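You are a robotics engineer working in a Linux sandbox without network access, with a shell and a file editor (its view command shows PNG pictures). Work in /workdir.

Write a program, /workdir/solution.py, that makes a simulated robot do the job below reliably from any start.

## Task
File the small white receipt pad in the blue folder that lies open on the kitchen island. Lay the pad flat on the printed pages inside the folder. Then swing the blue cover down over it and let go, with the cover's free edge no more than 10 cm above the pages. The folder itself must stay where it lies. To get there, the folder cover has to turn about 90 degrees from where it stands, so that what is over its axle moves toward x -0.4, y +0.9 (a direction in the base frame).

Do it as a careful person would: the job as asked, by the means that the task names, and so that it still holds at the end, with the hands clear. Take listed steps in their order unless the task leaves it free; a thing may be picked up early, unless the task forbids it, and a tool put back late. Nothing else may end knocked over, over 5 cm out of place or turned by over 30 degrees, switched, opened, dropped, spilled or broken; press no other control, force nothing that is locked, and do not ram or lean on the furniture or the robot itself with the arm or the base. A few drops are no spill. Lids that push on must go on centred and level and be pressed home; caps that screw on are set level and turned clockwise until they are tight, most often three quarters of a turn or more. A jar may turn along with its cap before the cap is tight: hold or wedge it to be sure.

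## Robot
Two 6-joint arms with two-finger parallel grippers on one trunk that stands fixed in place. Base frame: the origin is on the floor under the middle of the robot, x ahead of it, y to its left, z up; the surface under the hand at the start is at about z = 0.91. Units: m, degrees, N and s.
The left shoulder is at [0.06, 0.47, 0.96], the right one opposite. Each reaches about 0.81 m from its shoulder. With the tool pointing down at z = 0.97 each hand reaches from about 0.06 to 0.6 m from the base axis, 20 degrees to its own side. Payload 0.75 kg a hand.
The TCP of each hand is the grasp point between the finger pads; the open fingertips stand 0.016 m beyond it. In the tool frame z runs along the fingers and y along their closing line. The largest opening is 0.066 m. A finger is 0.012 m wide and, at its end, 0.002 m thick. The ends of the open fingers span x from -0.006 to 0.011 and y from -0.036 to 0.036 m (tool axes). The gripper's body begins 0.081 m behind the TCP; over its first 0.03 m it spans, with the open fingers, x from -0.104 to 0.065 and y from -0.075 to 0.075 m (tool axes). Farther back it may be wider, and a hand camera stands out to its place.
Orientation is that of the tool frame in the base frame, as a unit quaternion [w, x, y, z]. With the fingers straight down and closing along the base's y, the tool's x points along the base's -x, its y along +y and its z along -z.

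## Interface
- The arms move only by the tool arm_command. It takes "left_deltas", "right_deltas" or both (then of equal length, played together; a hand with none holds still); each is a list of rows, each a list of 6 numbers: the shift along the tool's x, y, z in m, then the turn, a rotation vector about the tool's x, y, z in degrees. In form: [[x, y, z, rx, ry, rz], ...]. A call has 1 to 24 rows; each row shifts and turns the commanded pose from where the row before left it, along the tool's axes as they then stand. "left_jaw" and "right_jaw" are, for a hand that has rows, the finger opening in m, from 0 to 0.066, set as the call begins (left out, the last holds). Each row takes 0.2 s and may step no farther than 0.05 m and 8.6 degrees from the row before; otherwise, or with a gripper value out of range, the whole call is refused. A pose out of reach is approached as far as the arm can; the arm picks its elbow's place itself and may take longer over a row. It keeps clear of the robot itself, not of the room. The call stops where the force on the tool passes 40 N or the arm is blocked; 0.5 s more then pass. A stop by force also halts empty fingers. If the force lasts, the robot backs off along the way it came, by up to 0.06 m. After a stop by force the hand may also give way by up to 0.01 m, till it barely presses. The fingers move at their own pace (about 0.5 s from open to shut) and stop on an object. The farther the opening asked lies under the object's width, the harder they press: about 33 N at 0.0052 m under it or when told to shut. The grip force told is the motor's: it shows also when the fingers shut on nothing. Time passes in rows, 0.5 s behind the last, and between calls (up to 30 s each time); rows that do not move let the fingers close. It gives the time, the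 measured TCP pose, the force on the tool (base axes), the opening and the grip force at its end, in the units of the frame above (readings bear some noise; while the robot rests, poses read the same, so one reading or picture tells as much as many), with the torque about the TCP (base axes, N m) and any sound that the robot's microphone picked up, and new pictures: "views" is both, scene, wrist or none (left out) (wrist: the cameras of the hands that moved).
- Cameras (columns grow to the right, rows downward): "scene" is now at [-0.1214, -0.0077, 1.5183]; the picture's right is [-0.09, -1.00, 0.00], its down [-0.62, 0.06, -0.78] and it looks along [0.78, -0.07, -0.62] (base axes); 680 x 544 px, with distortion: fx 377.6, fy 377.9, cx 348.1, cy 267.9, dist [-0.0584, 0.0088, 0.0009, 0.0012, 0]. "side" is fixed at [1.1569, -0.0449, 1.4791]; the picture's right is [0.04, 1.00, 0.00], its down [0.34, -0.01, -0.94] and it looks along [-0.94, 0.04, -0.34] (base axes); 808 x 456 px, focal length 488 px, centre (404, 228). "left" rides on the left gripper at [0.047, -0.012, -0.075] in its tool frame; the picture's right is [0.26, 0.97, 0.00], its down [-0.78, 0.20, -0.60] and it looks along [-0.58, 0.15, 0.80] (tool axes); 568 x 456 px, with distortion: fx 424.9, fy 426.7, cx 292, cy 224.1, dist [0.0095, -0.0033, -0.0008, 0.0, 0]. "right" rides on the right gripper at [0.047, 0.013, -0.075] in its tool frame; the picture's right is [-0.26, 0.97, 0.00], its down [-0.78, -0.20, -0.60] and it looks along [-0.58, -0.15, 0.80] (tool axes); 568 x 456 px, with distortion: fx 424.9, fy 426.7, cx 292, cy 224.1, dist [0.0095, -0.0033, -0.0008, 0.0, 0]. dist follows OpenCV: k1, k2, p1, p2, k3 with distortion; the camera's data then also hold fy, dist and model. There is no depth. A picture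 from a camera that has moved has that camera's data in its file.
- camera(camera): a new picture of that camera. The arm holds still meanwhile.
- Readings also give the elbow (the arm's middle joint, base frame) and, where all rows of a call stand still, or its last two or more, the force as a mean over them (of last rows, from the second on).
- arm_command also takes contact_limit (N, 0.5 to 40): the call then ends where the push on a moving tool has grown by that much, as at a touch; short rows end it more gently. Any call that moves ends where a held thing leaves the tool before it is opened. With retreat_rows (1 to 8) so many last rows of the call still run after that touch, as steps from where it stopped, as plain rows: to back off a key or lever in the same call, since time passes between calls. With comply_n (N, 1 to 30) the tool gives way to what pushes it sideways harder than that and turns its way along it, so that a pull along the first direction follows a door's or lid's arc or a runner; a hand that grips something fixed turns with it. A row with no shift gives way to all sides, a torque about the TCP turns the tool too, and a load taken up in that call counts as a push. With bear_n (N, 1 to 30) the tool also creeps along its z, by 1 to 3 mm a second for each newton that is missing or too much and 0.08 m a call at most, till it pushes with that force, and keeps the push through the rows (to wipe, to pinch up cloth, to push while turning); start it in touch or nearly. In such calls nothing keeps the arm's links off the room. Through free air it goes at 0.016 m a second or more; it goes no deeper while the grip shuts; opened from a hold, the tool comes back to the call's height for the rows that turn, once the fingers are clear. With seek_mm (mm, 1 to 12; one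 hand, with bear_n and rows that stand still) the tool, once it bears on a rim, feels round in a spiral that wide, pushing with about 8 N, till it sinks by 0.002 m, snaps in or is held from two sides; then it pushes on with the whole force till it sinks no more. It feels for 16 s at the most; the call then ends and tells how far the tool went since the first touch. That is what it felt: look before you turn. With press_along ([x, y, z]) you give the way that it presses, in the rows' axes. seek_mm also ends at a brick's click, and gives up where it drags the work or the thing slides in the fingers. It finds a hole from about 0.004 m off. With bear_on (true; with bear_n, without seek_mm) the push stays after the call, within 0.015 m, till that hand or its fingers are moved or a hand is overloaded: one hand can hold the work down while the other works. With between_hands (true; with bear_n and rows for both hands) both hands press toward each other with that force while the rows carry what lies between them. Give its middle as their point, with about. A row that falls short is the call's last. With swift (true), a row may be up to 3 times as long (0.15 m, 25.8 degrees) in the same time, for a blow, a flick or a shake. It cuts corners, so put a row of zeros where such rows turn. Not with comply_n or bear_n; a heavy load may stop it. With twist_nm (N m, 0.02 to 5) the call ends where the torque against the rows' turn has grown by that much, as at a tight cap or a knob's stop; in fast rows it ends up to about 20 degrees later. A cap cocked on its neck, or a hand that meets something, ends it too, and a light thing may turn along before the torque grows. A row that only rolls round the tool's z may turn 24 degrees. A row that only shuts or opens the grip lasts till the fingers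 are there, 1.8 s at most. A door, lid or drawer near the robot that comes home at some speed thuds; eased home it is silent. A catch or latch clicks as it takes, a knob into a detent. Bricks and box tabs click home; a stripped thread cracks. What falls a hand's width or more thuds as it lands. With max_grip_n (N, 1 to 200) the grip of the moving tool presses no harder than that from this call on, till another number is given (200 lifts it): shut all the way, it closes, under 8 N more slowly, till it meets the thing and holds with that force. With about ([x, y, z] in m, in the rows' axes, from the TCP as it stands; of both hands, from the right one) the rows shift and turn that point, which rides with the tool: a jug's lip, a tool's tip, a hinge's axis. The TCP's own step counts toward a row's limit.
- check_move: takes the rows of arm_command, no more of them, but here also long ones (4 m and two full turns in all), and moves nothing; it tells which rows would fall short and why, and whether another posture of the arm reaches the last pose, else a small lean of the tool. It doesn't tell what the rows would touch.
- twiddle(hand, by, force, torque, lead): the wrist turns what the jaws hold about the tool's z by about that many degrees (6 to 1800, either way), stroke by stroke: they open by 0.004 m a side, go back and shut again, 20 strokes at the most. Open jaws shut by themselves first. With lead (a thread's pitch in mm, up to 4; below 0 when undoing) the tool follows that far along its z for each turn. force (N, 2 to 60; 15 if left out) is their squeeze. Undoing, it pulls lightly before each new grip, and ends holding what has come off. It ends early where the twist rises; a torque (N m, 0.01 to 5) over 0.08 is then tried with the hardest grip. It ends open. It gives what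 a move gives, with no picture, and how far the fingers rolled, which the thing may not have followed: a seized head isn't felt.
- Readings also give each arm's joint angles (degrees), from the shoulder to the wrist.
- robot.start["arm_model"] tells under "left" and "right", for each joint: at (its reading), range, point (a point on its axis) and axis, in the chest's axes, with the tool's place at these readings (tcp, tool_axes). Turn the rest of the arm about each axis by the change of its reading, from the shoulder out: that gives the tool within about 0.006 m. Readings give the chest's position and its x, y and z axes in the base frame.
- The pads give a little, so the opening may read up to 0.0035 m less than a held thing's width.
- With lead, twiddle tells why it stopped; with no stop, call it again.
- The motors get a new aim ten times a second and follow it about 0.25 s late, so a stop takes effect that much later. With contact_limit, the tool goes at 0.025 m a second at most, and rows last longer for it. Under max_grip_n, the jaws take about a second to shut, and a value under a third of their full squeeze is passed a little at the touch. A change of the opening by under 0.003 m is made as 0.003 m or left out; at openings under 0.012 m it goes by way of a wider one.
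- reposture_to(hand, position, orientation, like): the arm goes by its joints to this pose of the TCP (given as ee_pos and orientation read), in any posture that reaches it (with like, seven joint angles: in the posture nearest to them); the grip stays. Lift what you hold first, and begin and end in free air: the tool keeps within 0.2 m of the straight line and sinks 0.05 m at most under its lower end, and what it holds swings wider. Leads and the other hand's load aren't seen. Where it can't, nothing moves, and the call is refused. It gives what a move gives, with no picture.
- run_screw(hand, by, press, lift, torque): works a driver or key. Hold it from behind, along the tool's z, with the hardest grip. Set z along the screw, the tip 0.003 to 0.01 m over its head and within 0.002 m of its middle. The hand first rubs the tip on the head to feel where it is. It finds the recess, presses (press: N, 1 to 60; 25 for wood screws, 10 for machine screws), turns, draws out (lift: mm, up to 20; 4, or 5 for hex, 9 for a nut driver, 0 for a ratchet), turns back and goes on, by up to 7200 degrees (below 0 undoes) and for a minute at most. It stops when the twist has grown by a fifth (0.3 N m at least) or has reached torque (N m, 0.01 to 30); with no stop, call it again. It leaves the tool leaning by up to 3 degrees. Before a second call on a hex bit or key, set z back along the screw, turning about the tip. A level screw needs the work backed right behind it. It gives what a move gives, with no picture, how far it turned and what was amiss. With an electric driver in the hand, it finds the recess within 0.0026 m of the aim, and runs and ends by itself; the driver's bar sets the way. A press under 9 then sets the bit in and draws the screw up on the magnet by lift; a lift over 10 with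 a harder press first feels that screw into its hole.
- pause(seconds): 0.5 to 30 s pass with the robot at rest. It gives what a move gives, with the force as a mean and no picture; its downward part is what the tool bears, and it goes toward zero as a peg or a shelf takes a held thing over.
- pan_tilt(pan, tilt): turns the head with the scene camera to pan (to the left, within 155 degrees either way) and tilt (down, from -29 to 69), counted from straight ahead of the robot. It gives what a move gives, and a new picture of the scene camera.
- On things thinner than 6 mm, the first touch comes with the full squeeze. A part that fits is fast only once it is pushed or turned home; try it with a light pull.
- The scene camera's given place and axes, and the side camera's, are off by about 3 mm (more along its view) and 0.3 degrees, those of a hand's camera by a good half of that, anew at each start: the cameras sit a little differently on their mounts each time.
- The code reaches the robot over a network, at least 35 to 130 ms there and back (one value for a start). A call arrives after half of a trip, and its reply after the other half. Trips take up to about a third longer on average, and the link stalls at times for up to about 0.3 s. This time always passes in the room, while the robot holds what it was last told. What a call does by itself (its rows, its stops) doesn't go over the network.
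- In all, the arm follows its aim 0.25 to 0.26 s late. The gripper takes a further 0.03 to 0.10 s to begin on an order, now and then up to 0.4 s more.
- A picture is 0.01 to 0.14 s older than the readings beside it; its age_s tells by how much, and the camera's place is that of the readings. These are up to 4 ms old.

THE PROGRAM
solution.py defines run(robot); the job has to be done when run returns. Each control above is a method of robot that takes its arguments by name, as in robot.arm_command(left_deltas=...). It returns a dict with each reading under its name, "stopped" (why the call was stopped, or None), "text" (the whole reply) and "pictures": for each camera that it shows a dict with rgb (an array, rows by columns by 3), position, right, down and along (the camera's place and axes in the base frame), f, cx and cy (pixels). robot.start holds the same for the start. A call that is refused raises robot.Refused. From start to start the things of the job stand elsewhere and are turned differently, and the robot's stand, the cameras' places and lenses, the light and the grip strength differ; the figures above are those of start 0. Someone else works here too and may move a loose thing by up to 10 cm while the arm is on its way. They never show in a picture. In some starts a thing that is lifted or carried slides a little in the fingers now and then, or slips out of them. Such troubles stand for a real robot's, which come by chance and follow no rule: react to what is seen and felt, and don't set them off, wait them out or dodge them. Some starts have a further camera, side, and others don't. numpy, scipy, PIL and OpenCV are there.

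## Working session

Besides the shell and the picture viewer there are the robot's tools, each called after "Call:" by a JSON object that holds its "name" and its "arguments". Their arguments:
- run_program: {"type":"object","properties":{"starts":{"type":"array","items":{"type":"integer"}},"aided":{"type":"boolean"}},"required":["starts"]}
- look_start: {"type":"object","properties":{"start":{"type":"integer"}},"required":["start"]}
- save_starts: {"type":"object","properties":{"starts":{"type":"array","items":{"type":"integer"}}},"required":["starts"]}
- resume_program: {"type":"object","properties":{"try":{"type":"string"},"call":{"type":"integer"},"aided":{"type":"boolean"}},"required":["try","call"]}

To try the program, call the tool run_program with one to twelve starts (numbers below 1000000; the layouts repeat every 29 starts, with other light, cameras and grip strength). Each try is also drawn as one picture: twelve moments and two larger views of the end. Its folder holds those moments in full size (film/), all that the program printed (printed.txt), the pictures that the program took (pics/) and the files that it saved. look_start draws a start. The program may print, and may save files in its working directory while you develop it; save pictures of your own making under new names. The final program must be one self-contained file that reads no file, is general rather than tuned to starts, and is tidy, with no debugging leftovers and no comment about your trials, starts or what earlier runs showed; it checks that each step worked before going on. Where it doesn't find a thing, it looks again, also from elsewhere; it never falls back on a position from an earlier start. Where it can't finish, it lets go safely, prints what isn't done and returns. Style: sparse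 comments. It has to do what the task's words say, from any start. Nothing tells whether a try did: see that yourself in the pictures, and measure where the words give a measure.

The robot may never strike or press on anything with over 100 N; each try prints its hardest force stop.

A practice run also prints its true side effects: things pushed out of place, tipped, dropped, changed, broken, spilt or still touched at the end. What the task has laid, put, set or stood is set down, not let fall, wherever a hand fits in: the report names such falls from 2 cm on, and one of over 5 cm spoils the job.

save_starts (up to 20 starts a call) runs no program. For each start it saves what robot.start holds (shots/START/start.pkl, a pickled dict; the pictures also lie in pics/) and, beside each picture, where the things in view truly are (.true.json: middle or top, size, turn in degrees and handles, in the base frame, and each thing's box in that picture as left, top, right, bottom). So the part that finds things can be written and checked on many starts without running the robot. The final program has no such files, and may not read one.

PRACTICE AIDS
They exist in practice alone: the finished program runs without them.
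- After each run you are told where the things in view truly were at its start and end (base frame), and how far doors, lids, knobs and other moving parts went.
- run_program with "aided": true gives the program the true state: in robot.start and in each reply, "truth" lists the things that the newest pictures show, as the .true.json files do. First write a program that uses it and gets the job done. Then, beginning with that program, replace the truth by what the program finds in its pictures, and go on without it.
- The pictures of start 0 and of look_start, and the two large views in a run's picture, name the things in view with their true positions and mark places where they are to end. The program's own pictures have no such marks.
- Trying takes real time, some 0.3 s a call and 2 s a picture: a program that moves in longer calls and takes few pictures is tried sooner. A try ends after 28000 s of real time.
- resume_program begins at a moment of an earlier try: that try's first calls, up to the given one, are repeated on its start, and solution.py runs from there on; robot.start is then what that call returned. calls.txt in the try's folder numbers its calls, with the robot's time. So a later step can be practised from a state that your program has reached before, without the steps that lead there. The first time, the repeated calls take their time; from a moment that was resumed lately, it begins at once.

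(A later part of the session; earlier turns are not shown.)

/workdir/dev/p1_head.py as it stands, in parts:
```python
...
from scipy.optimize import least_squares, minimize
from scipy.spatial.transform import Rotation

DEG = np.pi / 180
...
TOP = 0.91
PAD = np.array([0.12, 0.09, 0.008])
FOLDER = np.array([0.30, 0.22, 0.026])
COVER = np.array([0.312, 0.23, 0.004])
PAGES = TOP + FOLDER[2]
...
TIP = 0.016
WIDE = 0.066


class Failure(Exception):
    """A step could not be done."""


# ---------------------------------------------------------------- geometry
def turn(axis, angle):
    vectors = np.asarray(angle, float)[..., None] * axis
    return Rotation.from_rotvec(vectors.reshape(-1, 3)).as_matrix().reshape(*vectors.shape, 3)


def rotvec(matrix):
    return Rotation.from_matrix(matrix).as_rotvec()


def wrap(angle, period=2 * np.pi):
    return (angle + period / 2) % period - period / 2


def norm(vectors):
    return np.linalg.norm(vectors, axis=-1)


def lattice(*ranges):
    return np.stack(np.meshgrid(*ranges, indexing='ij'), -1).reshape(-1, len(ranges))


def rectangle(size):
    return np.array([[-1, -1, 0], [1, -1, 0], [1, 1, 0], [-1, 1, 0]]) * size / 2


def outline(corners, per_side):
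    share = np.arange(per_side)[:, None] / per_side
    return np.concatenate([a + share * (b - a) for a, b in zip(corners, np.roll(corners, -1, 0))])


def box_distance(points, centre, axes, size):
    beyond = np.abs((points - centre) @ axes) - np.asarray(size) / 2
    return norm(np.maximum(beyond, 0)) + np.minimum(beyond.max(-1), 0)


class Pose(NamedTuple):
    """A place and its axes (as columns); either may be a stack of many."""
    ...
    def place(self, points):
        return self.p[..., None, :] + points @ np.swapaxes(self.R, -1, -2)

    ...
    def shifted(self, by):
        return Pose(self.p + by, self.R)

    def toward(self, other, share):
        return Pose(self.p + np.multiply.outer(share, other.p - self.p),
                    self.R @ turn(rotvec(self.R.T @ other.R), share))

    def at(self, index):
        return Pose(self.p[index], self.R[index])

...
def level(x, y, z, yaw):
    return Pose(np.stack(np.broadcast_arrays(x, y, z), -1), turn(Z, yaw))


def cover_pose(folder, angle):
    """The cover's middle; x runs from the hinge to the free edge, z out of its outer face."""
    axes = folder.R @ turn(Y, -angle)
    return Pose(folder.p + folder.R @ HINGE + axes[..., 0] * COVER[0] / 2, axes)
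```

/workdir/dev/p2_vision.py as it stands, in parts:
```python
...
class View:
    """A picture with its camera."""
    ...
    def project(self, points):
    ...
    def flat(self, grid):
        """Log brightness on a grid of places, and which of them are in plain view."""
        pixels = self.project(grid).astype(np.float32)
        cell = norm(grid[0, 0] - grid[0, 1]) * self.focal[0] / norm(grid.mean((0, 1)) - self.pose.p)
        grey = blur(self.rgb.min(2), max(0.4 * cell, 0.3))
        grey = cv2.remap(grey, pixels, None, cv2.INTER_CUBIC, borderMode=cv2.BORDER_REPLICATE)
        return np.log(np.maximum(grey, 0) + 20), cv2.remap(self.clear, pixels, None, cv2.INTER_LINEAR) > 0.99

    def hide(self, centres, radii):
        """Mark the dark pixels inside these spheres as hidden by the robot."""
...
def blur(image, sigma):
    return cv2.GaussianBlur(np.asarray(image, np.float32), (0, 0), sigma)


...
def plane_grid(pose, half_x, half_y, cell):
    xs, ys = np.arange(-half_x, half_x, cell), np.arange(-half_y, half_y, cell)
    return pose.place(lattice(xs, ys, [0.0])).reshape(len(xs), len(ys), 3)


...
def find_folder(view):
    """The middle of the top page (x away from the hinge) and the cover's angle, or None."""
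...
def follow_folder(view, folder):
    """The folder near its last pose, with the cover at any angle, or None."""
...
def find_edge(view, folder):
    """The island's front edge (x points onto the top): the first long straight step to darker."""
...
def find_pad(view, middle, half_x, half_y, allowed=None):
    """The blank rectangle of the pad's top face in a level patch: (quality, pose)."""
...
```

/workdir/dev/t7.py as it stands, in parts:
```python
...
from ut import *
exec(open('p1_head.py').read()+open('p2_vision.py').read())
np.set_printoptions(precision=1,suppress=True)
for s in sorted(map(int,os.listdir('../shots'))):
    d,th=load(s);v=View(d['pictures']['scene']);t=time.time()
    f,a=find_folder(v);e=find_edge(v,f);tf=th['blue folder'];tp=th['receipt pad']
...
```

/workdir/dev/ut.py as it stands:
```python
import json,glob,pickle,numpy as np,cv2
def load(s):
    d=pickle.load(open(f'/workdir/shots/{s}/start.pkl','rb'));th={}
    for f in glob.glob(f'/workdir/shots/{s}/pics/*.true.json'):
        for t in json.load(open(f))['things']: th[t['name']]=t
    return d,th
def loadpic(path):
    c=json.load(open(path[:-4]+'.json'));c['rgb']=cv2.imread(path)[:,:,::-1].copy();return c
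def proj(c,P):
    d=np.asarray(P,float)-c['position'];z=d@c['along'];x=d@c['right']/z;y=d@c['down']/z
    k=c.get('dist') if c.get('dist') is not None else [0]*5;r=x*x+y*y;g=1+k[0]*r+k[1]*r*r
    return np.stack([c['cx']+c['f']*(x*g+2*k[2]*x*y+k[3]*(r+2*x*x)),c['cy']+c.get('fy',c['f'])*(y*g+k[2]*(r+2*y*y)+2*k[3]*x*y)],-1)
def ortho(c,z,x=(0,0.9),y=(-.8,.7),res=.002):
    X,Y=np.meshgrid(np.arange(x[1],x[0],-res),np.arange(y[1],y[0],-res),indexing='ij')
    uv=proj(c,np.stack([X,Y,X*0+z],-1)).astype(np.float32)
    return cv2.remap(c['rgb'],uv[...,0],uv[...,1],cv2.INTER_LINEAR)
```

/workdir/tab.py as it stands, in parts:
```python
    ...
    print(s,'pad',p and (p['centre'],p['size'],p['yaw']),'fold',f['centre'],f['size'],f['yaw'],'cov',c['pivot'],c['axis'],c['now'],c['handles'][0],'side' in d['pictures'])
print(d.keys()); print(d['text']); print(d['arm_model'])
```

```bash
cd /workdir/dev; cat >> p2_vision.py <<'E'
def edge_points(view, edge):
    """Points on the island's outline, from a picture taken straight above it."""
    cell = 0.001
    grid = plane_grid(edge.shifted(edge.R @ [0.01, edge.local(view.pose.p)[1], 0]), 0.045, 0.3, cell)
    grey, seen = view.flat(grid)
    points = []
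    for first in range(0, grid.shape[1] - 30, 10):
        strip = slice(first, first + 30)
        step = abs(gaussian_filter1d(grey[:, strip].mean(1), 1.2, order=1))
        row = step.argmax()
        if 8 < row < len(step) - 8 and seen[row - 8:row + 9, strip].all() and step[row] > 0.03:
            points.append(grid[row, strip].mean(0))
    return points


def match_speckles(mine, usable, reference, reach):
    """Pairs of grid cells where patches of mine reappear in reference."""
    half, pairs = 14, []
    rim = half + reach
    usable = cv2.erode(usable.astype(np.uint8), np.ones((2 * half + 5,) * 2))
    for i, j in product(range(rim, mine.shape[0] - rim, 12), range(rim, mine.shape[1] - rim, 12)):
        if not usable[i, j]:
            continue
        match = cv2.matchTemplate(reference[i - rim:i + rim + 1, j - rim:j + rim + 1],
                                  mine[i - half:i + half + 1, j - half:j + half + 1], cv2.TM_CCOEFF_NORMED)
        _, peak, _, (b, a) = cv2.minMaxLoc(match)
        if peak > 0.5 and 0 < min(a, b) and max(a, b) < 2 * reach:
            before, after = match[[a - 1, a], [b, b - 1]], match[[a + 1, a], [b, b + 1]]
            fine = 0.5 * (before - after) / (before + after - 2 * peak - 1e-6)
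            pairs.append([(i, j), fine + [i + a - reach, j + b - reach]])
    return np.array(pairs).reshape(-1, 2, 2)


def locate_camera(view, scene, bare):
    """Correct a hand camera's pose by matching the top's speckles with the scene picture."""
    cell, guess = 0.001, view.pose
    ahead = guess.p + guess.R[:, 2] * 0.22
    grid = plane_grid(level(ahead[0], ahead[1], TOP, 0.0), 0.24, 0.24, cell)
    grey, seen = scene.flat(grid)
    reference, usable = blur(grey, 0.7) - blur(grey, 5), seen & bare(grid)

    def misfit(v, places, pixels):
        view.pose = Pose(guess.p + v[:3], turn(v[3:], 1) @ guess.R)
        return np.concatenate([(view.project(places) - pixels).ravel(), 100 * v[:3], 10 * v[3:]])

    change = np.zeros(6)
    for reach in (50, 12, 4):
        grey, seen = view.flat(grid)
        pairs = match_speckles(blur(grey, 1.6) - blur(grey, 5), usable & seen, reference, reach)
        if len(pairs) >= 10:
            agree = cv2.estimateAffine2D(pairs[:, 0].copy(), pairs[:, 1].copy(), ransacReprojThreshold=2.5)[1]
            pairs = pairs[agree.ravel() > 0]
        if len(pairs) < (10 if reach > 4 else 25):
            view.pose = guess
            return False
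        places = grid[0, 0] + np.pad(pairs, ((0, 0), (0, 0), (0, 1))) * cell
        data = places[:, 1], view.project(places[:, 0])
        change = least_squares(misfit, change, loss='soft_l1', x_scale=0.01, args=data).x
        misfit(change, *data)
    return True


E
cat > p3_arm.py <<'E'
# -------------------------------------------------------------------- arms

TOOL_AXES = np.array([[0.0, 0, 1], [0, 1, 0], [-1, 0, 0]])
# Spheres (x, y, z, radius) in the tool frame; the finger's are for shut jaws, tip first.
FINGER = np.array([[0.002, 0.002, 0.010, 0.007], [0, 0.004, -0.008, 0.010], [0, 0.007, -0.030, 0.015],
                   [0.013, 0.011, -0.060, 0.018], [-0.013, 0.011, -0.060, 0.018]])
HAND = np.array([[x, y, -0.096, 0.02] for x in (-0.018, 0.018) for y in (-0.059, -0.03, 0, 0.03, 0.059)]
                + [[-0.05, 0, -0.11, 0.03], [-0.08, 0, -0.105, 0.032], [-0.08, 0, -0.135, 0.03],
                   [0.045, 0, -0.082, 0.028], [0, 0, -0.135, 0.04], [0, 0, -0.17, 0.04], [0, 0, -0.2, 0.04]])
TIP_SPHERES = 4


def hand_axes(yaw, pitch, roll=0.0):
    """Tool axes for fingers that point along yaw and, by pitch, downward."""
    return turn(Z, yaw) @ turn(Y, pitch) @ turn(X, roll) @ TOOL_AXES


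def tip_at(point, axes, tip=TIP * Z):
    return Pose(point - axes @ tip, axes)


class Arm:
    """One arm. Joint vectors hold waist, upper arm's rise, elbow, forearm roll, wrist pitch and spin."""

    def __init__(self, robot, name):
        self.robot, self.name, self.reply = robot, name, robot.start
        model = robot.start['arm_model'][name]
        points = np.array([*model['point'], model['tcp']]) + robot.start['chest position']
        self.shoulder = points[1]
        self.lengths = norm(np.diff(points[[1, 3, 5, 7]], axis=0))
        self.aim = self.reading()
        self.home = self.joints_for(self.aim)
        travel = np.delete(np.array(model['range']) - np.array(model['at'])[:, None], 2, 0) * DEG
        travel[1] = -travel[1, ::-1]
        self.limits = self.home[:, None] + travel + [4 * DEG, -4 * DEG]
        # The wrist stays bent one way, clear of its singular straight posture.
        self.limits[4, 0] = 14 * DEG
        camera = View(robot.start['pictures'][name]).pose
        self.mount = Pose(self.aim.local(camera.p), self.aim.R.T @ camera.R)
        self.jaw = WIDE
        self.offsets = np.zeros(12)
        self.sightings = []

    def reading(self):
        w, x, y, z = self.reply[f'{self.name}_orientation']
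        return Pose(np.array(self.reply[f'{self.name}_ee_pos']), Rotation.from_quat([x, y, z, w]).as_matrix())

    @property
    def joints(self):
        return self.joints_for(self.reading())

    @property
    def pose(self):
        return self.forward(self.joints)

    @property
    def gap(self):
        return self.reply[f'{self.name}_finger_gap']

    def chain(self, q):
        """Elbow, wrist and tool pose as the motors read them."""
        upper = turn(Z, q[..., 0]) @ turn(Y, -q[..., 1])
        fore = upper @ turn(Y, q[..., 2])
        tool = fore @ turn(X, q[..., 3]) @ turn(Y, q[..., 4]) @ turn(X, q[..., 5]) @ TOOL_AXES
        elbow = self.shoulder + upper[..., 0] * self.lengths[0]
        wrist = elbow + fore[..., 0] * self.lengths[1]
        return elbow, wrist, Pose(wrist + tool[..., 2] * self.lengths[2], tool)

    def joints_for(self, read):
        a, b, c = self.lengths
        reach = read.p - read.R[..., 2] * c - self.shoulder
        span = norm(reach)
        waist = np.arctan2(reach[..., 1], reach[..., 0])
        elbow = np.arccos(np.clip((span ** 2 - a * a - b * b) / (2 * a * b), -1, 1))
        rise = np.arcsin(reach[..., 2] / span) + np.arctan2(b * np.sin(elbow), a + b * np.cos(elbow))
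        m = np.swapaxes(turn(Z, waist) @ turn(Y, elbow - rise), -1, -2) @ read.R @ TOOL_AXES.T
        return np.stack([waist, rise, elbow, np.arctan2(m[..., 1, 0], -m[..., 2, 0]),
                         np.arccos(np.clip(m[..., 0, 0], -1, 1)), np.arctan2(m[..., 0, 1], m[..., 0, 2])], -1)

    def forward(self, q):
        return self.chain(q + self.offsets[:6])[2].shifted(self.offsets[6:9])

    def solve(self, pose):
        return self.joints_for(pose.shifted(-self.offsets[6:9])) - self.offsets[:6]

    def allows(self, q):
        return ((q > self.limits[:, 0]) & (q < self.limits[:, 1])).all(-1) & (q[..., 2] > 22 * DEG)

    def camera(self, q):
        tool = self.forward(q)
        return Pose(tool.p + tool.R @ (self.mount.p + self.offsets[9:]), tool.R @ self.mount.R)

    def spheres(self, q, jaw, load=()):
        """Centres and radii: fingertips first, the upper arm's three last."""
        finger = FINGER + [0, jaw / 2, 0, 0]
        local = np.vstack([np.stack([finger, finger * [1, -1, 1, 1]], 1).reshape(-1, 4), HAND, *load])
        elbow, wrist, tool = self.chain(q + self.offsets[:6])
        links = [wrist + share * (elbow - wrist) for share in np.linspace(0.12, 1, 8)]
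        links += [elbow + share * (self.shoulder - elbow) for share in (0.1, 0.35, 0.6)]
        centres = np.concatenate([tool.place(local[:, :3]), np.stack(links, -2)], -2)
        return centres + self.offsets[6:9], np.concatenate([local[:, 3], [0.04] * 3, [0.03] * 5, [0.05] * 3])

    def learn(self, camera):
        """Fit joint, base and camera offsets to all true camera poses so far; old ones count less."""
        self.sightings.append((self.joints, *camera))
        q, places, axes = (np.array(column) for column in zip(*self.sightings))
        weight = np.maximum(0.7 ** np.arange(len(q)), 0.4)[::-1, None]
        spread = np.array([1.2 * DEG] * 3 + [4 * DEG] * 3 + [0.007, 0.007, 0.003] + [0.002] * 3)

        def misfit(offsets):
            self.offsets = offsets
            model = self.camera(q)
            errors = np.hstack([(model.p - places) / 0.0015, rotvec(model.R @ np.swapaxes(axes, 1, 2)) / 0.006])
            return np.concatenate([(weight * errors).ravel(), offsets / spread])

        self.offsets = least_squares(misfit, self.offsets, loss='soft_l1', f_scale=2, x_scale=spread).x

    def send(self, rows, **options):
        self.reply = self.robot.arm_command(**{f'{self.name}_deltas': np.asarray(rows).tolist()}, **options)
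        read = self.reading()
        astray = norm(read.p - self.aim.p) > 0.03 or norm(rotvec(read.R.T @ self.aim.R)) > 8 * DEG
        DBG(self, options, astray)  #DEV
        if self.reply['stopped'] or astray:
            self.aim = read
        return not (self.reply['stopped'] or astray)

    def follow(self, path, speed=0.16, **options):
        """Move through these joint vectors, easing in and out. False if the arm was stopped."""
        path = densify(np.vstack([self.joints_for(self.aim), path]), 1 * DEG)
        poses = self.chain(path)[2]
        cost = np.max([norm(np.diff(poses.p, axis=0)) / (0.2 * speed),
                       norm(rotvec(np.swapaxes(poses.R[:-1], 1, 2) @ poses.R[1:])) / min(7.5 * DEG, 1.5 * speed),
                       abs(np.diff(path, axis=0)).max(1) / (9 * DEG)], 0)
        clock = np.append(0, np.cumsum(cost + 1e-9))
        count = int(np.ceil(clock[-1])) + 2
        pace = np.minimum(np.minimum(np.arange(1, count + 1), np.arange(count, 0, -1)), 3)
        ticks = np.cumsum(pace) / pace.sum() * clock[-1]
        poses = self.chain(np.column_stack([np.interp(ticks, clock, joint) for joint in path.T]))[2]
        for call in np.array_split(np.arange(count), -(-count // 24)):
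            rows = []
            for pose in map(poses.at, call):
                rows.append([*self.aim.local(pose.p), *rotvec(self.aim.R.T @ pose.R) / DEG])
                self.aim = pose
            if not self.send(rows, **options):
                return False
        return True

    def line(self, *poses, **options):
        """Move the tool straight from one pose to the next."""
        stops = [self.forward(self.joints_for(self.aim)), *poses]
        path = np.vstack([self.solve(a.toward(b, np.linspace(0, 1, 13))) for a, b in zip(stops, stops[1:])])
        if abs(np.diff(path, axis=0)).max() > 60 * DEG:
            raise Failure(f'the {self.name} arm cannot move straight there')
        return self.follow(path, **options)

    def settle(self, pose):
        """Take up the lag of the soft joints, so that the tool itself comes to pose."""
        for _ in range(2):
            lag = pose.p - self.pose.p
            if 0.002 < norm(lag) < 0.02:
                self.line(self.forward(self.joints_for(self.aim)).shifted(0.8 * lag), speed=0.03)

    def set_jaw(self, opening):
        if opening != self.jaw:
            self.jaw = opening
            self.send(np.zeros((3, 6)), **{f'{self.name}_jaw': opening})


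def densify(path, step):
    parts = [np.linspace(a, b, int(abs(b - a).max() / step) + 1, endpoint=False) for a, b in zip(path, path[1:])]
    return np.vstack([*parts, path[-1]])


E
cat > p4_plan.py <<'E'
# ---------------------------------------------------------------- planning

class Room:
    """What the arms must keep clear of, and the choice of poses and ways among it."""

    def __init__(self, arms, edge, folder, angle):
        self.arms, self.edge, self.folder, self.angle = arms, edge, folder, angle
        self.random = np.random.default_rng(0)

    def boxes(self, angle):
        def behind(depth, height):
            return self.edge.p + self.edge.R @ [depth + 1, 0, height - 1], self.edge.R, [2, 4, 2]
        stand = ([-0.08, 0, 0.435], np.eye(3), [0.54, 1.24, 0.8])
        mast = ([-0.17, 0, 1.2], np.eye(3), [0.14, 0.16, 0.8])
        # The depth of the island is taken as full of things, taller toward the back.
        return [behind(0, 0), behind(0.31, 0.05), behind(0.42, 0.1), behind(0.5, 0.36), stand, mast,
                (*self.folder.shifted(-Z * FOLDER[2] / 2), FOLDER), (*cover_pose(self.folder, angle), COVER)]

    def clearance(self, arm, q, jaw, load=(), touching=False, angle=None):
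        """The least gap around the arm for each joint vector; -1 where it is out of reach."""
        gaps, allowed = np.full(len(q), -1.0), arm.allows(q)
        if not allowed.any():
            return gaps
        centres, radii = arm.spheres(q[allowed], jaw, load)
        near = np.min([box_distance(centres, *box) for box in self.boxes(self.angle if angle is None else angle)], 0)
        for other in self.arms:
            base = box_distance(centres[:, :-3], other.shoulder - 0.05 * Z, np.eye(3), [0.04, 0.04, 0.1]) - 0.05
            near[:, :-3] = np.minimum(near[:, :-3], base)
            if other is not arm:
                elbow, wrist, tool = other.chain(other.joints)
                for point, radius in ((elbow, 0.08), (wrist, 0.08), ((wrist + tool.p) / 2, 0.12)):
                    near = np.minimum(near, norm(centres - point) - radius)
        gaps[allowed] = (near - radii)[:, TIP_SPHERES * touching:].min(1)
        return gaps

    def choose(self, arm, stages, cost, least=0.006, ample=0.03):
        """The best of many candidate motions as (cost, index), or (inf, None).

        A stage is a stack with one pose for each candidate, and its options for clearance.
        """
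        alive, cost, last = np.arange(len(cost)), np.array(cost, float), None
        for poses, options in stages:
            q = arm.solve(poses.at(alive))
            gaps = self.clearance(arm, q, **options)
            swing = abs(q - (arm.joints if last is None else last)).max(1)
            slack = np.minimum(q - arm.limits[:, 0], arm.limits[:, 1] - q).min(1)
            strain = np.clip(1 - slack / 0.3, 0, 1) + np.clip(2 - q[:, 2] / (22 * DEG), 0, 1)
            cost[alive] += 0.15 * swing + (3 * np.clip(1 - gaps / ample, 0, 1) + 0.7 * strain) / len(stages)
            keep = (gaps > least) & ((swing < 60 * DEG) | (last is None))
            alive, last = alive[keep], q[keep]
            if not len(alive):
                return np.inf, None
        best = alive[cost[alive].argmin()]
        return cost[best], best

    def route(self, arm, goal, load=()):
        """A short clear joint path from where the arm is, by way of up to three sampled postures."""
        start = arm.joints_for(arm.aim)
        start = np.clip(start, arm.limits[:, 0] + 1e-3, arm.limits[:, 1] - 1e-3)
        start[2] = max(start[2], 22.1 * DEG)
        ends = np.array([start, goal])
        end_gaps = self.clearance(arm, ends, arm.jaw, load)

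        def is_clear(q, margin):
            eased = end_gaps - 0.004 + 0.03 * norm(q[:, None] - ends)
            return self.clearance(arm, q, arm.jaw, load) > np.minimum(margin, eased.min(1))

        def length(a, b):
            return norm(arm.forward(a).p - arm.forward(b).p) + 0.08 * norm(a - b)

        for margin, spread in ((0.035, 0.1), (0.025, 0.15), (0.015, 0.15), (0.008, 0.2)):
            if is_clear(densify(ends, 2 * DEG), margin).all():
                return ends
            count = 1500
            on_way = arm.forward(start + self.random.random((count, 1)) * (goal - start))
            scale = spread * self.random.random((count, 1)) ** 0.5
            nodes = arm.solve(Pose(on_way.p + scale * self.random.normal(size=(count, 3)),
                                   turn(2 * scale * self.random.normal(size=(count, 3)), 1) @ on_way.R))
            nodes = np.vstack([ends, nodes[is_clear(nodes, margin)][:250]])
            path = shortest_path(nodes, length(nodes[:, None], nodes[None]) + 0.03,
                                 lambda a, b: is_clear(densify([a, b], 2 * DEG), margin).all())
            if path is not None:
                return path
        raise Failure(f'no clear way for the {arm.name} arm')

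    def plan_look(self, arm, target, above=None, heading=None):
        """A tool pose from which the hand camera looks down on target."""
        yaw, pitch, spin, distance = lattice(np.arange(0, 360, 15) * DEG, np.array([52, 65, 78, 89]) * DEG,
                                             np.arange(0, 360, 20) * DEG, [0.22, 0.26, 0.31]).T
        camera = hand_axes(yaw, pitch, spin)
        places = target - camera[..., 2] * distance[:, None]
        poses = tip_at(places, camera @ arm.mount.R.T, arm.mount.p)
        sight = target + np.linspace(0, 1, 12)[:, None, None] * (places - target)
        cost = np.cos(pitch) + 5 * abs(distance - 0.26)
        cost += 20 * (box_distance(sight, *cover_pose(self.folder, self.angle), COVER).min(0) < 0.03)
        if above is not None:
            cost += 60 * abs(above.local(places)[:, 0] - 0.035)
        if heading is not None:
            cost += poses.R[..., 0] @ heading
        cost, best = self.choose(arm, [(poses, dict(jaw=WIDE))], cost, least=0.025, ample=0.05)
        return cost, None if best is None else poses.at(best)

    def plan_slide(self, arm, stops, ahead=0.0, turns=np.arange(0, 360, 15) * DEG):
        """Tool poses that press the pad from above and take it through these poses; first and last hover."""
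        spin, lean = lattice(turns, np.array([0, -15, 15, -30, 30, -42, 42]) * DEG).T
        poses = [tip_at(pad.p + pad.R[:, 0] * ahead, pad.R @ hand_axes(spin, 90 * DEG + lean)) for pad in stops]
        poses = [poses[0].shifted(0.045 * Z), *poses, poses[-1].shifted(0.06 * Z)]
        stages = [(pose, dict(jaw=SLIDE_JAW, touching=True)) for pose in poses]
        cost, best = self.choose(arm, stages, 2 * abs(lean))
        return cost, None if best is None else [pose.at(best) for pose in poses]

    def plan_grasp(self, arm, pads, rolls):
        """Tool poses before, at and after taking one of these overhanging pads; also which pad."""
        which, roll, pitch = lattice(np.arange(len(pads.p)), rolls, np.array([8, 14, 20]) * DEG).T
        pads = pads.at(which.astype(int))
        ahead = pads.R[..., 0]
        overhang = PAD[0] / 2 - self.edge.local(pads.p)[:, 0] / (ahead @ self.edge.R[:, 0])
        depth = np.minimum(overhang - 0.007, GRIP_DEPTH)
        grip = Pose(pads.p + ahead * (depth - TIP - PAD[0] / 2)[:, None] + np.outer(0.04 * pitch - PAD[2] / 2, Z),
                    pads.R @ hand_axes(0, pitch, roll))
        before = grip.shifted(-0.055 * ahead)
        poses = [before.shifted(0.07 * Z), before, grip, grip.shifted(0.035 * Z + 0.005 * ahead),
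                 grip.shifted(0.065 * Z + 0.04 * ahead)]
        stages = [(pose, dict(jaw=GRASP_JAW, touching=True)) for pose in poses]
        cost, best = self.choose(arm, stages, 2 * pitch)
        return cost, None if best is None else [pose.at(best) for pose in poses]

    def plan_lay(self, arm, rolls):
        """Tool poses that rest the pad's far end on the pages and draw the lower finger from under it."""
        offsets = np.arange(-0.075, 0.076, 0.015)
        u, v, yaw, pitch, roll = lattice(offsets, offsets, np.arange(-30, 131, 10) * DEG,
                                         np.array([28, 36]) * DEG, rolls).T
        middle = self.folder.place(np.column_stack([u, v, 0 * u]))
        ahead = turn(Z, yaw)[..., 0]
        rest = tip_at(middle + ahead * PAD[0] / 2 + 0.007 * Z, hand_axes(yaw, pitch, roll),
                      (PAD[0] + TIP - GRIP_DEPTH) * Z)
        steep = hand_axes(yaw, pitch + 10 * DEG, roll)
        lower_tip = steep[..., 2] * TIP - steep[..., 1] * np.sign(roll)[:, None] * WIDE / 2
        low = Pose(middle - ahead * (PAD[0] / 2 - 0.018) + 0.008 * Z - lower_tip, steep)
        out = low.shifted(-0.035 * ahead)
        poses = [rest.shifted(0.03 * Z), rest, low, out, out.shifted(0.05 * Z - 0.005 * ahead)]
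        stages = [(poses[0], dict(jaw=PAD[2], load=[HELD_PAD]))]
        stages += [(pose, dict(jaw=WIDE, touching=True)) for pose in poses[1:]]
        overhang = self.overhang(Pose(middle, turn(Z, yaw)))
        cost = 15 * np.hypot(u, v) + 40 * np.maximum(overhang + 0.02, 0) + pitch
        cost, best = self.choose(arm, stages, cost, least=0.01)
        return cost, None if best is None else [pose.at(best) for pose in poses]

    def overhang(self, pad):
        """How far the pad's corners stand out over the pages; negative if they are all inside."""
        corners = self.folder.local(pad.place(rectangle(PAD)))
        return (abs(corners) - FOLDER / 2)[..., :2].max((-1, -2))

    def plan_shut(self, arm, end):
        """Tool poses in which the shut fingertips push the cover's outer face down to the angle end."""
        count = 12000
        uniform = self.random.uniform
        angles = np.linspace(self.angle + 10 * DEG, end, 12)
        last = hand_axes(uniform(-np.pi, np.pi, count), uniform(35, 90, count) * DEG, uniform(-np.pi, np.pi, count))
        swing = np.outer(uniform(0, 1, count), -self.folder.R[:, 1]) + self.random.normal(0, 0.25, (count, 3))
        inset, aside = uniform(0.025, 0.07, count), uniform(-0.075, 0.075, count)
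        stages = []
        for angle in angles:
            cover = cover_pose(self.folder, angle)
            spot = cover.place(np.column_stack([COVER[0] / 2 - inset, aside, np.full(count, 0.006)]))
            stages.append((tip_at(spot, turn(swing, angle - end) @ last),
                           dict(jaw=0.0, touching=True, angle=min(angle, self.angle))))
        slant = np.max([1 + poses.R[..., 2] @ cover_pose(self.folder, angle).R[:, 2]
                        for (poses, _), angle in zip(stages, angles)], 0)
        cost, best = self.choose(arm, stages, 8 * inset + 6 * abs(aside) + slant, least=0.008)
        return cost, None if best is None else [poses.at(best) for poses, _ in stages]


def shortest_path(nodes, lengths, is_clear):
    """From the first node to the second; links are only checked once they lie on a shortest way."""
    checked = set()
    for _ in range(600):
        distance, before = dijkstra(lengths, indices=1, return_predecessors=True)
        if np.isinf(distance[0]):
            break
        way = [0]
        while way[-1] != 1:
            way.append(before[way[-1]])
        fresh = set(zip(way, way[1:])) - checked
        checked |= fresh
        blocked = [(a, b) for a, b in fresh if not is_clear(nodes[a], nodes[b])]
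        if not blocked:
            return nodes[way]
        for a, b in blocked:
            lengths[a, b] = lengths[b, a] = 0
    return None


E
python3 - <<'E'
s=open('p1_head.py').read()
s=s.replace("from scipy.spatial.transform","from scipy.sparse.csgraph import dijkstra\nfrom scipy.spatial.transform")
s=s.replace("WIDE = 0.066\n","""WIDE = 0.066
SLIDE_JAW = 0.056
GRASP_JAW = 0.056
OVERHANG = 0.042
GRIP_DEPTH = 0.035
ROLLS = np.array([-90, 90]) * DEG
""")
open('p1_head.py','w').write(s)
s=open('p3_arm.py').read()
s=s.replace("TIP_SPHERES = 4\n","""HELD_PAD = np.array([[x, 0, z, 0.012] for x in np.linspace(-0.04, 0.04, 4) for z in np.linspace(-0.012, 0.096, 5)])
TIP_SPHERES = 4
""")
open('p3_arm.py','w').write(s)
E
cat > t8.py <<'E'
import os,time,sys,types
from ut import load
exec(''.join(open(f).read() for f in('p1_head.py','p2_vision.py','p3_arm.py','p4_plan.py')))
np.set_printoptions(precision=3,suppress=True,linewidth=200)
EDGE=[22,37,32,27,37,27,37,47,37,22,27,42,22,27,27,27,22,32,22,32,22,37,42,22,37,32,27,32,32]
def setup(s):
    d,th=load(s);rb=types.SimpleNamespace(start=d);L,R=Arm(rb,'left'),Arm(rb,'right');f=th['blue folder'];p=th['receipt pad']
    room=Room([L,R],level(EDGE[s%29]/100,0,TOP,0.),level(*f['centre'][:2],PAGES,f['yaw']*DEG),100*DEG)
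    return L,R,room,level(*p['centre'][:2],TOP+.008,(p['yaw']+90)*DEG)
if __name__=='__main__':
  for s in range(29):
    L,R,room,pad=setup(s);o=[s,EDGE[s],round(room.folder.yaw/DEG)];t=time.time()
    for roll in ROLLS:
        c,P=room.plan_lay(R,[roll])
        if P:
            a=P[1].R[:,2]*[1,1,0];a/=norm(a);m=P[1].p+P[1].R[:,2]*.101-a*.06
            o+=['| lay %.1f'%c,(room.folder.local(m)[:2]*1000).round().astype(int),round(np.arctan2(a[1],a[0])/DEG)]
        else:o+=['| lay none']
        ys=np.arange(-.6,-.14,.05);o+=[''.join('%d'%min(9,3*room.plan_grasp(R,level([room.edge.p[0]+.018],[y],TOP+.008,[0.]),[roll])[0]) for y in ys)]
    o+=['| shut']+['%.1f'%room.plan_shut(a,6*DEG)[0] for a in(L,R)]
    print(*o,'%.1fs'%(time.time()-t))
E
python3 t8.py
```

```text
0 22 112 | lay 1.3 [0 0] 0 9999993222 | lay 1.6 [0 0] 40 9999999222 | shut inf 0.9 2.0s
1 37 84 | lay 1.3 [0 0] 10 5999942229 | lay 1.7 [0 0] 10 3999952239 | shut inf 1.6 1.5s
2 32 -78 | lay 1.3 [0 0] 30 9999952222 | lay 1.3 [0 0] 90 4999999222 | shut 0.9 inf 2.4s
3 27 -90 | lay 1.3 [0 0] 10 9999992222 | lay 1.2 [0 0] 100 9999999222 | shut 1.0 inf 2.1s
4 37 -69 | lay 1.4 [0 0] 40 5999942222 | lay 1.4 [0 0] 60 3999952222 | shut 1.0 inf 2.1s
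5 27 -100 | lay 1.3 [0 0] 0 9999992222 | lay 1.2 [0 0] 100 9999999222 | shut 1.3 inf 1.7s
6 37 -103 | lay 1.3 [0 0] 20 5999942222 | lay 1.3 [0 0] 80 3999952222 | shut 1.0 inf 1.4s
7 47 2 | lay 5.1 [-75 -75] 80 2249222211 | lay 4.8 [-45 -75] 70 2249222222 | shut 1.1 inf 1.4s
8 37 -85 | lay 1.3 [0 0] 30 5999942222 | lay 1.3 [0 0] 70 3999952222 | shut 0.9 inf 2.1s
9 22 -112 | lay 1.3 [0 0] 20 9999993222 | lay 1.2 [0 0] 110 9999999222 | shut 0.9 inf 2.1s
10 27 80 | lay 1.4 [0 0] 10 9999992222 | lay 2.2 [0 0] 10 9999999222 | shut inf 1.6 1.6s
11 42 -92 | lay 1.3 [0 0] 10 2599522113 | lay 1.3 [0 0] 80 2499522224 | shut 1.6 inf 1.5s
12 22 78 | lay 1.6 [0 0] 10 9999993222 | lay 2.7 [15 15] 10 9999999222 | shut inf 1.6 1.9s
13 27 -97 | lay 1.3 [0 0] 20 9999992222 | lay 1.3 [0 0] 100 9999999222 | shut 0.8 inf 2.3s
14 27 105 | lay 1.6 [0 0] 50 9999992222 | lay 2.4 [15 15] 40 9999999222 | shut inf inf 0.9s
15 27 -84 | lay 1.3 [0 0] 0 9999992223 | lay 1.2 [0 0] 120 9999999223 | shut 1.0 inf 2.8s
16 22 -174 | lay 1.3 [0 0] 50 9999993222 | lay 1.3 [0 0] 80 9999999222 | shut inf inf 0.7s
17 32 -91 | lay 1.3 [0 0] 10 9999952222 | lay 1.2 [0 0] 100 4999999222 | shut 1.0 inf 2.3s
18 22 -172 | lay 1.3 [0 0] 30 9999993222 | lay 1.3 [0 0] 100 9999999222 | shut 3.3 inf 0.8s
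19 32 -89 | lay 1.9 [ 15 -15] 50 9999952222 | lay 1.9 [ 15 -15] 60 4999999222 | shut 0.8 inf 2.0s
20 22 -94 | lay 1.3 [0 0] 40 9999993222 | lay 1.3 [0 0] 80 9999999222 | shut 0.8 inf 2.2s
21 37 -74 | lay 1.3 [0 0] 0 5999942222 | lay 1.2 [0 0] 100 3999952222 | shut inf 3.5 1.7s
22 42 -99 | lay 1.4 [0 0] 40 2599522111 | lay 1.4 [0 0] 60 2499522222 | shut 1.0 inf 1.5s
23 22 70 | lay 3.0 [-15  30] 10 9999993222 | lay 5.9 [  0 -75] 110 9999999222 | shut 3.0 inf 1.5s
24 37 1 | lay 1.8 [-15 -15] 80 5999942222 | lay 1.3 [0 0] 60 3999952222 | shut 1.1 2.2 2.7s
25 32 -105 | lay 1.3 [0 0] 10 9999952222 | lay 1.2 [0 0] 90 4999999222 | shut 0.9 inf 1.9s
26 27 -1 | lay 1.5 [0 0] 80 9999992222 | lay 1.3 [0 0] 100 9999999222 | shut 1.0 1.6 2.2s
27 32 74 | lay 1.3 [0 0] 0 9999952239 | lay 2.3 [15 15] 10 4999999239 | shut inf 1.3 1.8s
28 32 91 | lay 1.3 [0 0] 0 9999952294 | lay 1.9 [0 0] 20 4999999394 | shut inf 1.1 1.8s
```

```bash
cd /workdir/dev; python3 - <<'E'
s=open('p4_plan.py').read()
a=s.index('    def plan_shut');b=s.index('def shortest_path')
s=s[:a]+'''    def plan_shut(self, arm, end):
        """Tool poses in which the shut fingertips push the cover's outer face down to the angle end."""
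        angles = np.linspace(self.angle + 11 * DEG, end, 12)
        covers = cover_pose(self.folder, angles)
        options = [dict(jaw=0.0, touching=True, angle=min(angle, self.angle)) for angle in angles]
        axes = Rotation.random(1500, self.random).as_matrix()
        spots, firsts, lasts = [], [], []
        for spot in lattice(COVER[0] / 2 - np.array([0.03, 0.07, 0.12]), [-0.075, -0.035, 0, 0.035, 0.075], [0.006]):
            usable = []
            for k in (0, -1):
                q = arm.solve(tip_at(covers.p[k] + covers.R[k] @ spot, axes))
                clear = self.clearance(arm, q, **options[k]) > 0.012
                usable.append((q[clear], axes[clear]))
            (q_first, first), (q_last, last) = usable
            pairs = self.random.permutation(np.argwhere(norm(q_first[:, None] - q_last) < 110 * DEG))[:150]
            spots.append(np.tile(spot, (len(pairs), 1)))
            firsts.append(first[pairs[:, 0]])
            lasts.append(last[pairs[:, 1]])
        spots, first, last = np.vstack(spots), np.vstack(firsts), np.vstack(lasts)
        if not len(spots):
            return np.inf, None
        swing = rotvec(last @ np.swapaxes(first, 1, 2))
        poses = [tip_at(covers.at(k).place(spots), turn(swing, share) @ first)
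                 for k, share in enumerate(np.linspace(0, 1, len(angles)))]
        slant = np.mean([1 + pose.R[..., 2] @ normal for pose, normal in zip(poses, covers.R[..., 2])], 0)
        cost = 8 * (COVER[0] / 2 - spots[:, 0]) + 6 * abs(spots[:, 1]) + slant
        cost, best = self.choose(arm, list(zip(poses, options)), cost, least=0.008)
        return cost, None if best is None else [pose.at(best) for pose in poses]


'''+s[b:]
open('p4_plan.py','w').write(s)
E
cat > t9.py <<'E'
from t8 import *
for s in (0,1,7,10,12,14,16,18,21,23,24,26):
    L,R,room,pad=setup(s);t=time.time();o=[s]
    o+=['%.1f'%room.plan_shut(a,e*DEG)[0] for e in(6,45) for a in(L,R)]
    room.angle=45*DEG
    o+=['|']+['%.1f'%room.plan_shut(a,6*DEG)[0] for a in(L,R)]
    print(*o,'%.1fs'%(time.time()-t))
E
python3 t9.py
```

```text
0 inf 0.8 inf 0.7 | 1.5 0.8 5.7s
1 inf 1.4 inf 0.7 | 1.6 1.4 4.8s
7 1.2 inf 0.7 2.3 | 1.0 inf 4.2s
10 inf 1.5 inf 0.7 | 1.0 1.4 4.9s
12 inf 1.4 inf 0.7 | 0.7 1.3 5.7s
14 inf 2.0 inf 1.1 | 0.9 2.2 4.2s
16 3.2 inf inf inf | 0.6 2.4 3.7s
18 3.0 inf 3.6 inf | 0.7 1.8 4.0s
21 inf 3.0 1.2 3.2 | 2.8 0.9 3.8s
23 2.5 1.6 2.8 0.8 | 0.8 1.5 5.5s
24 1.1 1.9 0.7 1.0 | 0.9 1.9 5.5s
26 0.9 1.5 0.7 1.0 | 0.6 1.2 7.1s
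```

```bash
cd /workdir/dev; python3 - <<'E'
s=open('p4_plan.py').read()
a=s.index("        axes = Rotation.random(1500");b=s.index("            (q_first, first)")
s=s[:a]+'''        axes = Rotation.random(8000, self.random).as_matrix()
        spots, firsts, lasts = [], [], []
        for spot in lattice(COVER[0] / 2 - np.array([0.03, 0.08, 0.14]), [-0.09, -0.045, 0, 0.045, 0.09], [0.006]):
            usable = []
            for k in (0, -1):
                facing = axes[axes[..., 2] @ covers.R[k, :, 2] < -0.15]
                q = arm.solve(tip_at(covers.p[k] + covers.R[k] @ spot, facing))
                picked = np.flatnonzero(arm.allows(q))[:300]
                picked = picked[self.clearance(arm, q[picked], **options[k]) > 0.012]
                usable.append((q[picked], facing[picked]))
'''+s[b:]
s=s.replace("        options = [dict(jaw=0.0, touching=True, angle=min(angle, self.angle)) for angle in angles]","        options = [dict(jaw=0.0, touching=True, angle=angle) for angle in angles]")
open('p4_plan.py','w').write(s)
E
python3 t9.py
```

```text
0 inf 0.8 inf 0.7 | inf 0.7 4.7s
1 inf 1.4 inf 0.7 | 1.9 1.4 4.6s
7 1.1 inf 0.7 2.1 | 1.0 inf 4.3s
10 inf 1.6 inf 0.7 | 1.3 1.4 4.6s
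12 inf 1.5 inf 0.7 | 0.9 1.3 4.9s
14 inf 2.1 inf 1.1 | 1.1 2.1 3.8s
16 3.5 inf 3.8 inf | 0.7 2.4 2.9s
18 3.1 inf 3.2 inf | 0.7 2.1 3.2s
21 2.7 2.8 1.2 3.3 | 2.5 1.1 3.6s
23 3.0 1.8 3.0 0.8 | 0.8 1.6 5.3s
24 1.0 1.8 0.7 1.0 | 1.0 1.8 6.4s
26 0.9 1.6 0.7 1.1 | 0.5 1.3 8.0s
```

```bash
cd /workdir/dev; python3 - <<'E'
s=open('p4_plan.py').read()
s=s.replace("""        cost, best = self.choose(arm, list(zip(poses, options)), cost, least=0.008)""","""        stages = [(poses[0], dict(jaw=0.0)), *zip(poses, options)]
        cost, best = self.choose(arm, stages, cost, least=0.008)""")
open('p4_plan.py','w').write(s)
E
cat > p5_job.py <<'E'
# --------------------------------------------------------------------- job

class Job:
    def __init__(self, robot):
        self.robot = robot
        self.left, self.right = self.arms = Arm(robot, 'left'), Arm(robot, 'right')
        self.reference = self.scene_view(robot.start)
        self.room = None
        self.pending = ['lay the pad on the pages', 'shut the cover']

    def run(self):
        self.survey()
        self.file_pad()
        self.pending.pop(0)
        self.shut_cover()
        self.pending.pop(0)

    # Looking

    def scene_view(self, reply=None):
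        view = View((reply or self.robot.camera(camera='scene'))['pictures']['scene'])
        for arm in self.arms:
            view.hide(*arm.spheres(arm.joints, arm.jaw))
        return view

    def hand_view(self, arm):
        """The hand camera's picture with its true pose; the arm learns from it where it can."""
        arm.reply = self.robot.pause(seconds=0.5)
        view = View(self.robot.camera(camera=arm.name)['pictures'][arm.name])
        view.pose = arm.camera(arm.joints)
        centres, radii = arm.spheres(arm.joints, arm.gap)
        view.hide(centres[:2 * len(FINGER)], radii - 0.012)
        before = view.pose  #DEV
        if locate_camera(view, self.reference, lambda places: self.on_top(places, 0.03, 0.03)):
            LOG('sight', arm.name, (view.pose.p - before.p) * 1000, rotvec(view.pose.R @ before.R.T) / DEG)  #DEV
            arm.learn(view.pose)
        else: LOG('no sight')  #DEV
        return view

    def on_top(self, places, from_edge, from_folder):
        """Which places are over the island's top, beside the folder."""
        return ((self.room.edge.local(places)[..., 0] > from_edge)
                & (box_distance(places, *self.room.folder, FOLDER + Z) > from_folder))

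    def look_at(self, arms, target, **wishes):
        plans = [(*self.room.plan_look(arm, target, **wishes), arm) for arm in arms]
        _, pose, arm = min(plans, key=lambda plan: plan[0])
        if pose is None:
            return None
        self.move(arm, pose)
        arm.set_jaw(WIDE)
        return self.hand_view(arm)

    def survey(self):
        for head in (None, (0, 48), (25, 40), (-25, 40)):
            if head:
                self.reference = self.scene_view(self.robot.pan_tilt(pan=head[0], tilt=head[1]))
            found = find_folder(self.reference)
            edge = found and find_edge(self.reference, found[0])
            if edge:
                break
        else:
            raise Failure('the folder or the edge of the island was not found')
        self.room = Room(self.arms, edge, *found)
        LOG('folder', found[0].p * 1000, found[0].yaw / DEG, found[1] / DEG, 'edge', edge.p * 1000, edge.yaw / DEG)  #DEV
        self.hand_view(self.right)
        self.measure_edge()

    def edge_spot(self, y, inward, z=TOP):
        edge = self.room.edge
        along = (np.asarray(y) - edge.p[1]) / edge.R[1, 1]
        return edge.p + np.multiply.outer(along, edge.R[:, 1]) + inward * edge.R[:, 0] + (z - TOP) * Z

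    def measure_edge(self):
        """From the front, top and slab's face can look alike; from above, the outline is plain."""
        points = []
        for count, (y, heading) in enumerate(((-0.45, Y), (-0.3, -Y), (-0.55, X), (-0.38, -X))):
            view = self.look_at([self.right], self.edge_spot(y, 0.05), above=self.room.edge, heading=heading)
            points += edge_points(view, self.room.edge) if view else []
            if count and len(points) >= 16:
                inward, along, _ = self.room.edge.local(np.array(points)).T
                fit = least_squares(lambda v: np.append(inward - v[0] - v[1] * (along - along.mean()), 0.1 * v[1]),
                                    [np.median(inward), 0], loss='cauchy', f_scale=0.001, x_scale=0.01)
                LOG('edge fit', fit.x[0] * 1000, fit.x[1] / DEG, len(points), np.mean(abs(fit.fun) < 0.002))  #DEV
                if np.mean(abs(fit.fun) < 0.002) > 0.6:
                    middle = self.room.edge.p + self.room.edge.R @ [fit.x[0], along.mean(), 0]
                    self.room.edge = level(*middle, self.room.edge.yaw + fit.x[1])
                    LOG('edge', self.room.edge.p * 1000, self.room.edge.yaw / DEG)  #DEV
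                    return
        raise Failure('the edge of the island could not be measured')

    def pad_in(self, view):
        """The best match for the pad on the top or on the pages: (quality, pose)."""
        folder = self.room.folder
        return max(find_pad(view, self.edge_spot(-0.15, 0.17, TOP + PAD[2]), 0.2, 0.6,
                            lambda places: self.on_top(places, -0.005, 0.0)),
                   find_pad(view, folder.p + PAD[2] * Z, 0.19, 0.19,
                            lambda places: box_distance(places, *folder, FOLDER + Z) < 0),
                   key=lambda found: found[0])

    def refresh_folder(self):
        view = self.scene_view()
        found = follow_folder(view, self.room.folder) or find_folder(view)
        if not found:
            raise Failure('the folder is no longer seen')
        self.room.folder, self.room.angle = found
        LOG('folder', found[0].p * 1000, found[0].yaw / DEG, found[1] / DEG)  #DEV
        return view

    def locate_pad(self, expected=None):
        quality, pad = self.pad_in(self.refresh_folder())
        LOG('pad', quality, pad.p * 1000, pad.yaw / DEG, TRUE(self.robot))  #DEV
        spots = [*self.edge_spot([-0.3, -0.15, -0.45], 0.14), self.room.folder.p]
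        for spot in spots if expected is None else [expected, *spots]:
            if quality > PAD_SEEN:
                break
            view = self.look_at(self.arms, spot)
            if view:
                quality, pad = self.pad_in(view)
                LOG('pad (hand)', quality, pad.p * 1000, pad.yaw / DEG)  #DEV
        if quality > PAD_SEEN:
            return pad
        raise Failure('the receipt pad was not found')

    # Moving

    def move(self, arm, goal, load=(), speed=0.16):
        if isinstance(goal, Pose):
            goal = arm.solve(goal)
        for _ in range(3):
            if arm.follow(self.room.route(arm, goal, load), speed):
                return True
            if len(load) and not self.holds_pad():
                return False
        raise Failure(f'the {arm.name} arm is blocked')

    def park(self, arm):
        if abs(arm.joints - arm.home).max() > 5 * DEG:
            self.move(arm, arm.home)

    def holds_pad(self):
        return 0.002 < self.right.gap < 0.016

    def slide(self, arm, poses):
        """Press the pad with both fingertips and draw it along."""
        above, *pressing, away = poses
        self.move(arm, above)
        arm.set_jaw(SLIDE_JAW)
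        self.hand_view(arm)
        arm.line(pressing[0].shifted(0.008 * Z), speed=0.06)
        arm.settle(pressing[0].shifted(0.008 * Z))
        if arm.line(pressing[0].shifted(-PRESS * Z), speed=0.02):
            LOG('press', (arm.pose.p - pressing[0].p) * 1000)  #DEV
            arm.line(*[pose.shifted(-PRESS * Z) for pose in pressing[1:]], speed=0.05)
            LOG('slid', (arm.pose.p - pressing[-1].p) * 1000)  #DEV
        arm.line(arm.pose.shifted(0.012 * Z), speed=0.03)
        arm.line(away)

    def grasp_spot(self, pad, rolls):
        """Where along the edge the pad can be taken, as its pose there."""
        best = np.inf, None
        for y in np.arange(-0.62, -0.12, 0.025):
            spot = Pose(self.edge_spot([y], PAD[0] / 2 - OVERHANG, TOP + PAD[2]), self.room.edge.R[None])
            room = box_distance(spot.place(outline(rectangle(PAD), 4) + [0.05, 0, 0]), *self.room.folder, FOLDER + Z)
            if room.min() > 0.03:
                cost = self.room.plan_grasp(self.right, spot, rolls)[0] + abs(y - pad.p[1])
                best = min(best, (cost, spot.at(0)), key=lambda option: option[0])
        return best

    def file_pad(self):
        room, arm = self.room, self.right
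        pad = self.locate_pad()
        options = []
        for roll in ROLLS:
            cost, spot = self.grasp_spot(pad, [roll])
            options.append((cost + room.plan_lay(arm, [roll])[0], roll, spot))
        cost, roll, spot = min(options, key=lambda option: option[0])
        LOG('roll', roll, 'spot', spot.p * 1000, cost)  #DEV
        plans = []
        for flip in (0, np.pi):
            start = level(*pad.p, pad.yaw + flip)
            if abs(wrap(start.yaw - spot.yaw)) < 110 * DEG:
                ready = spot.shifted(0.05 * spot.R[:, 0])
                plans.append(room.plan_slide(arm, [start.toward(ready, share) for share in np.linspace(0, 1, 5)]))
        self.slide(arm, min(plans, key=lambda plan: plan[0])[1])
        pad = self.locate_pad()
        pad = level(*pad.p, wrap(pad.yaw, np.pi))
        self.slide(arm, room.plan_slide(arm, [pad.toward(spot, share) for share in np.linspace(0, 1, 3)], 0.025, [0, np.pi])[1])
        pad = self.locate_pad()
        pad = level(*pad.p, wrap(pad.yaw, np.pi))
        above, before, grip, lifted, inward = room.plan_grasp(arm, pad.at(None), [roll])[1]
        self.move(arm, above)
        arm.set_jaw(GRASP_JAW)
        self.hand_view(arm)
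        arm.line(before, speed=0.08)
        arm.settle(before)
        arm.line(grip, speed=0.04, views='both')
        arm.settle(grip)
        arm.set_jaw(0.0)
        LOG('shut', TRUE(self.robot))  #DEV
        arm.line(lifted, inward, speed=0.05, views='both')
        LOG('lifted', arm.pose.p * 1000, TRUE(self.robot))  #DEV
        above, rest, low, out, away = room.plan_lay(arm, [roll])[1]
        self.move(arm, above, [HELD_PAD], speed=0.1)
        self.hand_view(arm)
        LOG('carried', arm.pose.p * 1000, TRUE(self.robot))  #DEV
        arm.line(rest, speed=0.03)
        arm.settle(rest)
        LOG('rest', arm.pose.p * 1000, TRUE(self.robot))  #DEV
        for opening in (0.02, 0.035, 0.05, WIDE):
            arm.set_jaw(opening)
        LOG('open', TRUE(self.robot))  #DEV
        arm.line(low, speed=0.03)
        LOG('low', TRUE(self.robot))  #DEV
        arm.line(out, speed=0.03)
        LOG('out', TRUE(self.robot))  #DEV
        arm.line(away, speed=0.08)
        self.park(arm)
        self.locate_pad(room.folder.p)

    def shut_cover(self):
        plans = [(*self.room.plan_shut(arm, COVER_DOWN), arm) for arm in self.arms]
        _, poses, arm = min(plans, key=lambda plan: plan[0])
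        if arm is self.left:
            self.hand_view(arm)
            self.look_at([arm], self.edge_spot(0.45, 0.14), heading=Y)
        arm.set_jaw(0.0)
        self.move(arm, poses[0])
        arm.line(*poses[1:], speed=0.07)
        arm.line(poses[-1].shifted(0.05 * Z), speed=0.08)
        self.park(arm)
        self.refresh_folder()


def run(robot):
    job = Job(robot)
    job.run()
E
python3 - <<'E'
s=open('p1_head.py').read()
s=s.replace("ROLLS =","PRESS = 0.006\nPAD_SEEN = 0.42\nCOVER_DOWN = 7 * DEG\nROLLS =")
open('p1_head.py','w').write(s)
E
cat > p9_dev.py <<'E'


np.set_printoptions(precision=1, suppress=True, linewidth=200)
_log = open('log.txt', 'w')
def LOG(*a):
    print(*['%.2f' % x if isinstance(x, (float, np.floating)) else x for x in a], file=_log, flush=True)
def DBG(arm, options, astray):
    r = arm.reply; m = arm.reading()
    extra = [l for l in r['text'].split('\n') if not l.startswith(('left_', 'right_', 'time_s', 'chest', 'head', 'left joints', 'right joints'))]
    LOG('    .', r['time_s'], arm.name[0], 'aim', arm.aim.p * 1000, 'lag', (m.p - arm.aim.p) * 1000, round(norm(rotvec(m.R.T @ arm.aim.R)) / DEG, 1), 'F', np.array(r[arm.name + '_wrist_force']), 'gap', round(arm.gap * 1000, 1), 'ASTRAY' if astray else '', 'STOP' if r['stopped'] else '', *extra)
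def TRUE(robot):
    if 'truth' not in robot.start: return ''
    for cam in ('scene', 'side'):
        if cam in robot.start['pictures']:
            for t in robot.camera(camera=cam).get('truth', []):
                if t['name'] == 'receipt pad': return 'TRUE %s yaw %s tilt %s z %s' % (t['centre'], t['yaw'], t['tilt'], t['foot_top_z'])
    return 'TRUE unseen'
E
cat > build.sh <<'E'
#!/bin/bash
cd /workdir/dev
if [ "$1" = final ]; then cat p[1-5]_*.py | grep -v '#DEV' > ../solution.py; else cat p[1-5]_*.py p9_dev.py > ../solution.py; fi
python3 -m py_compile ../solution.py; wc -l ../solution.py
E
chmod +x build.sh; ./build.sh
```

```text
995 ../solution.py
```

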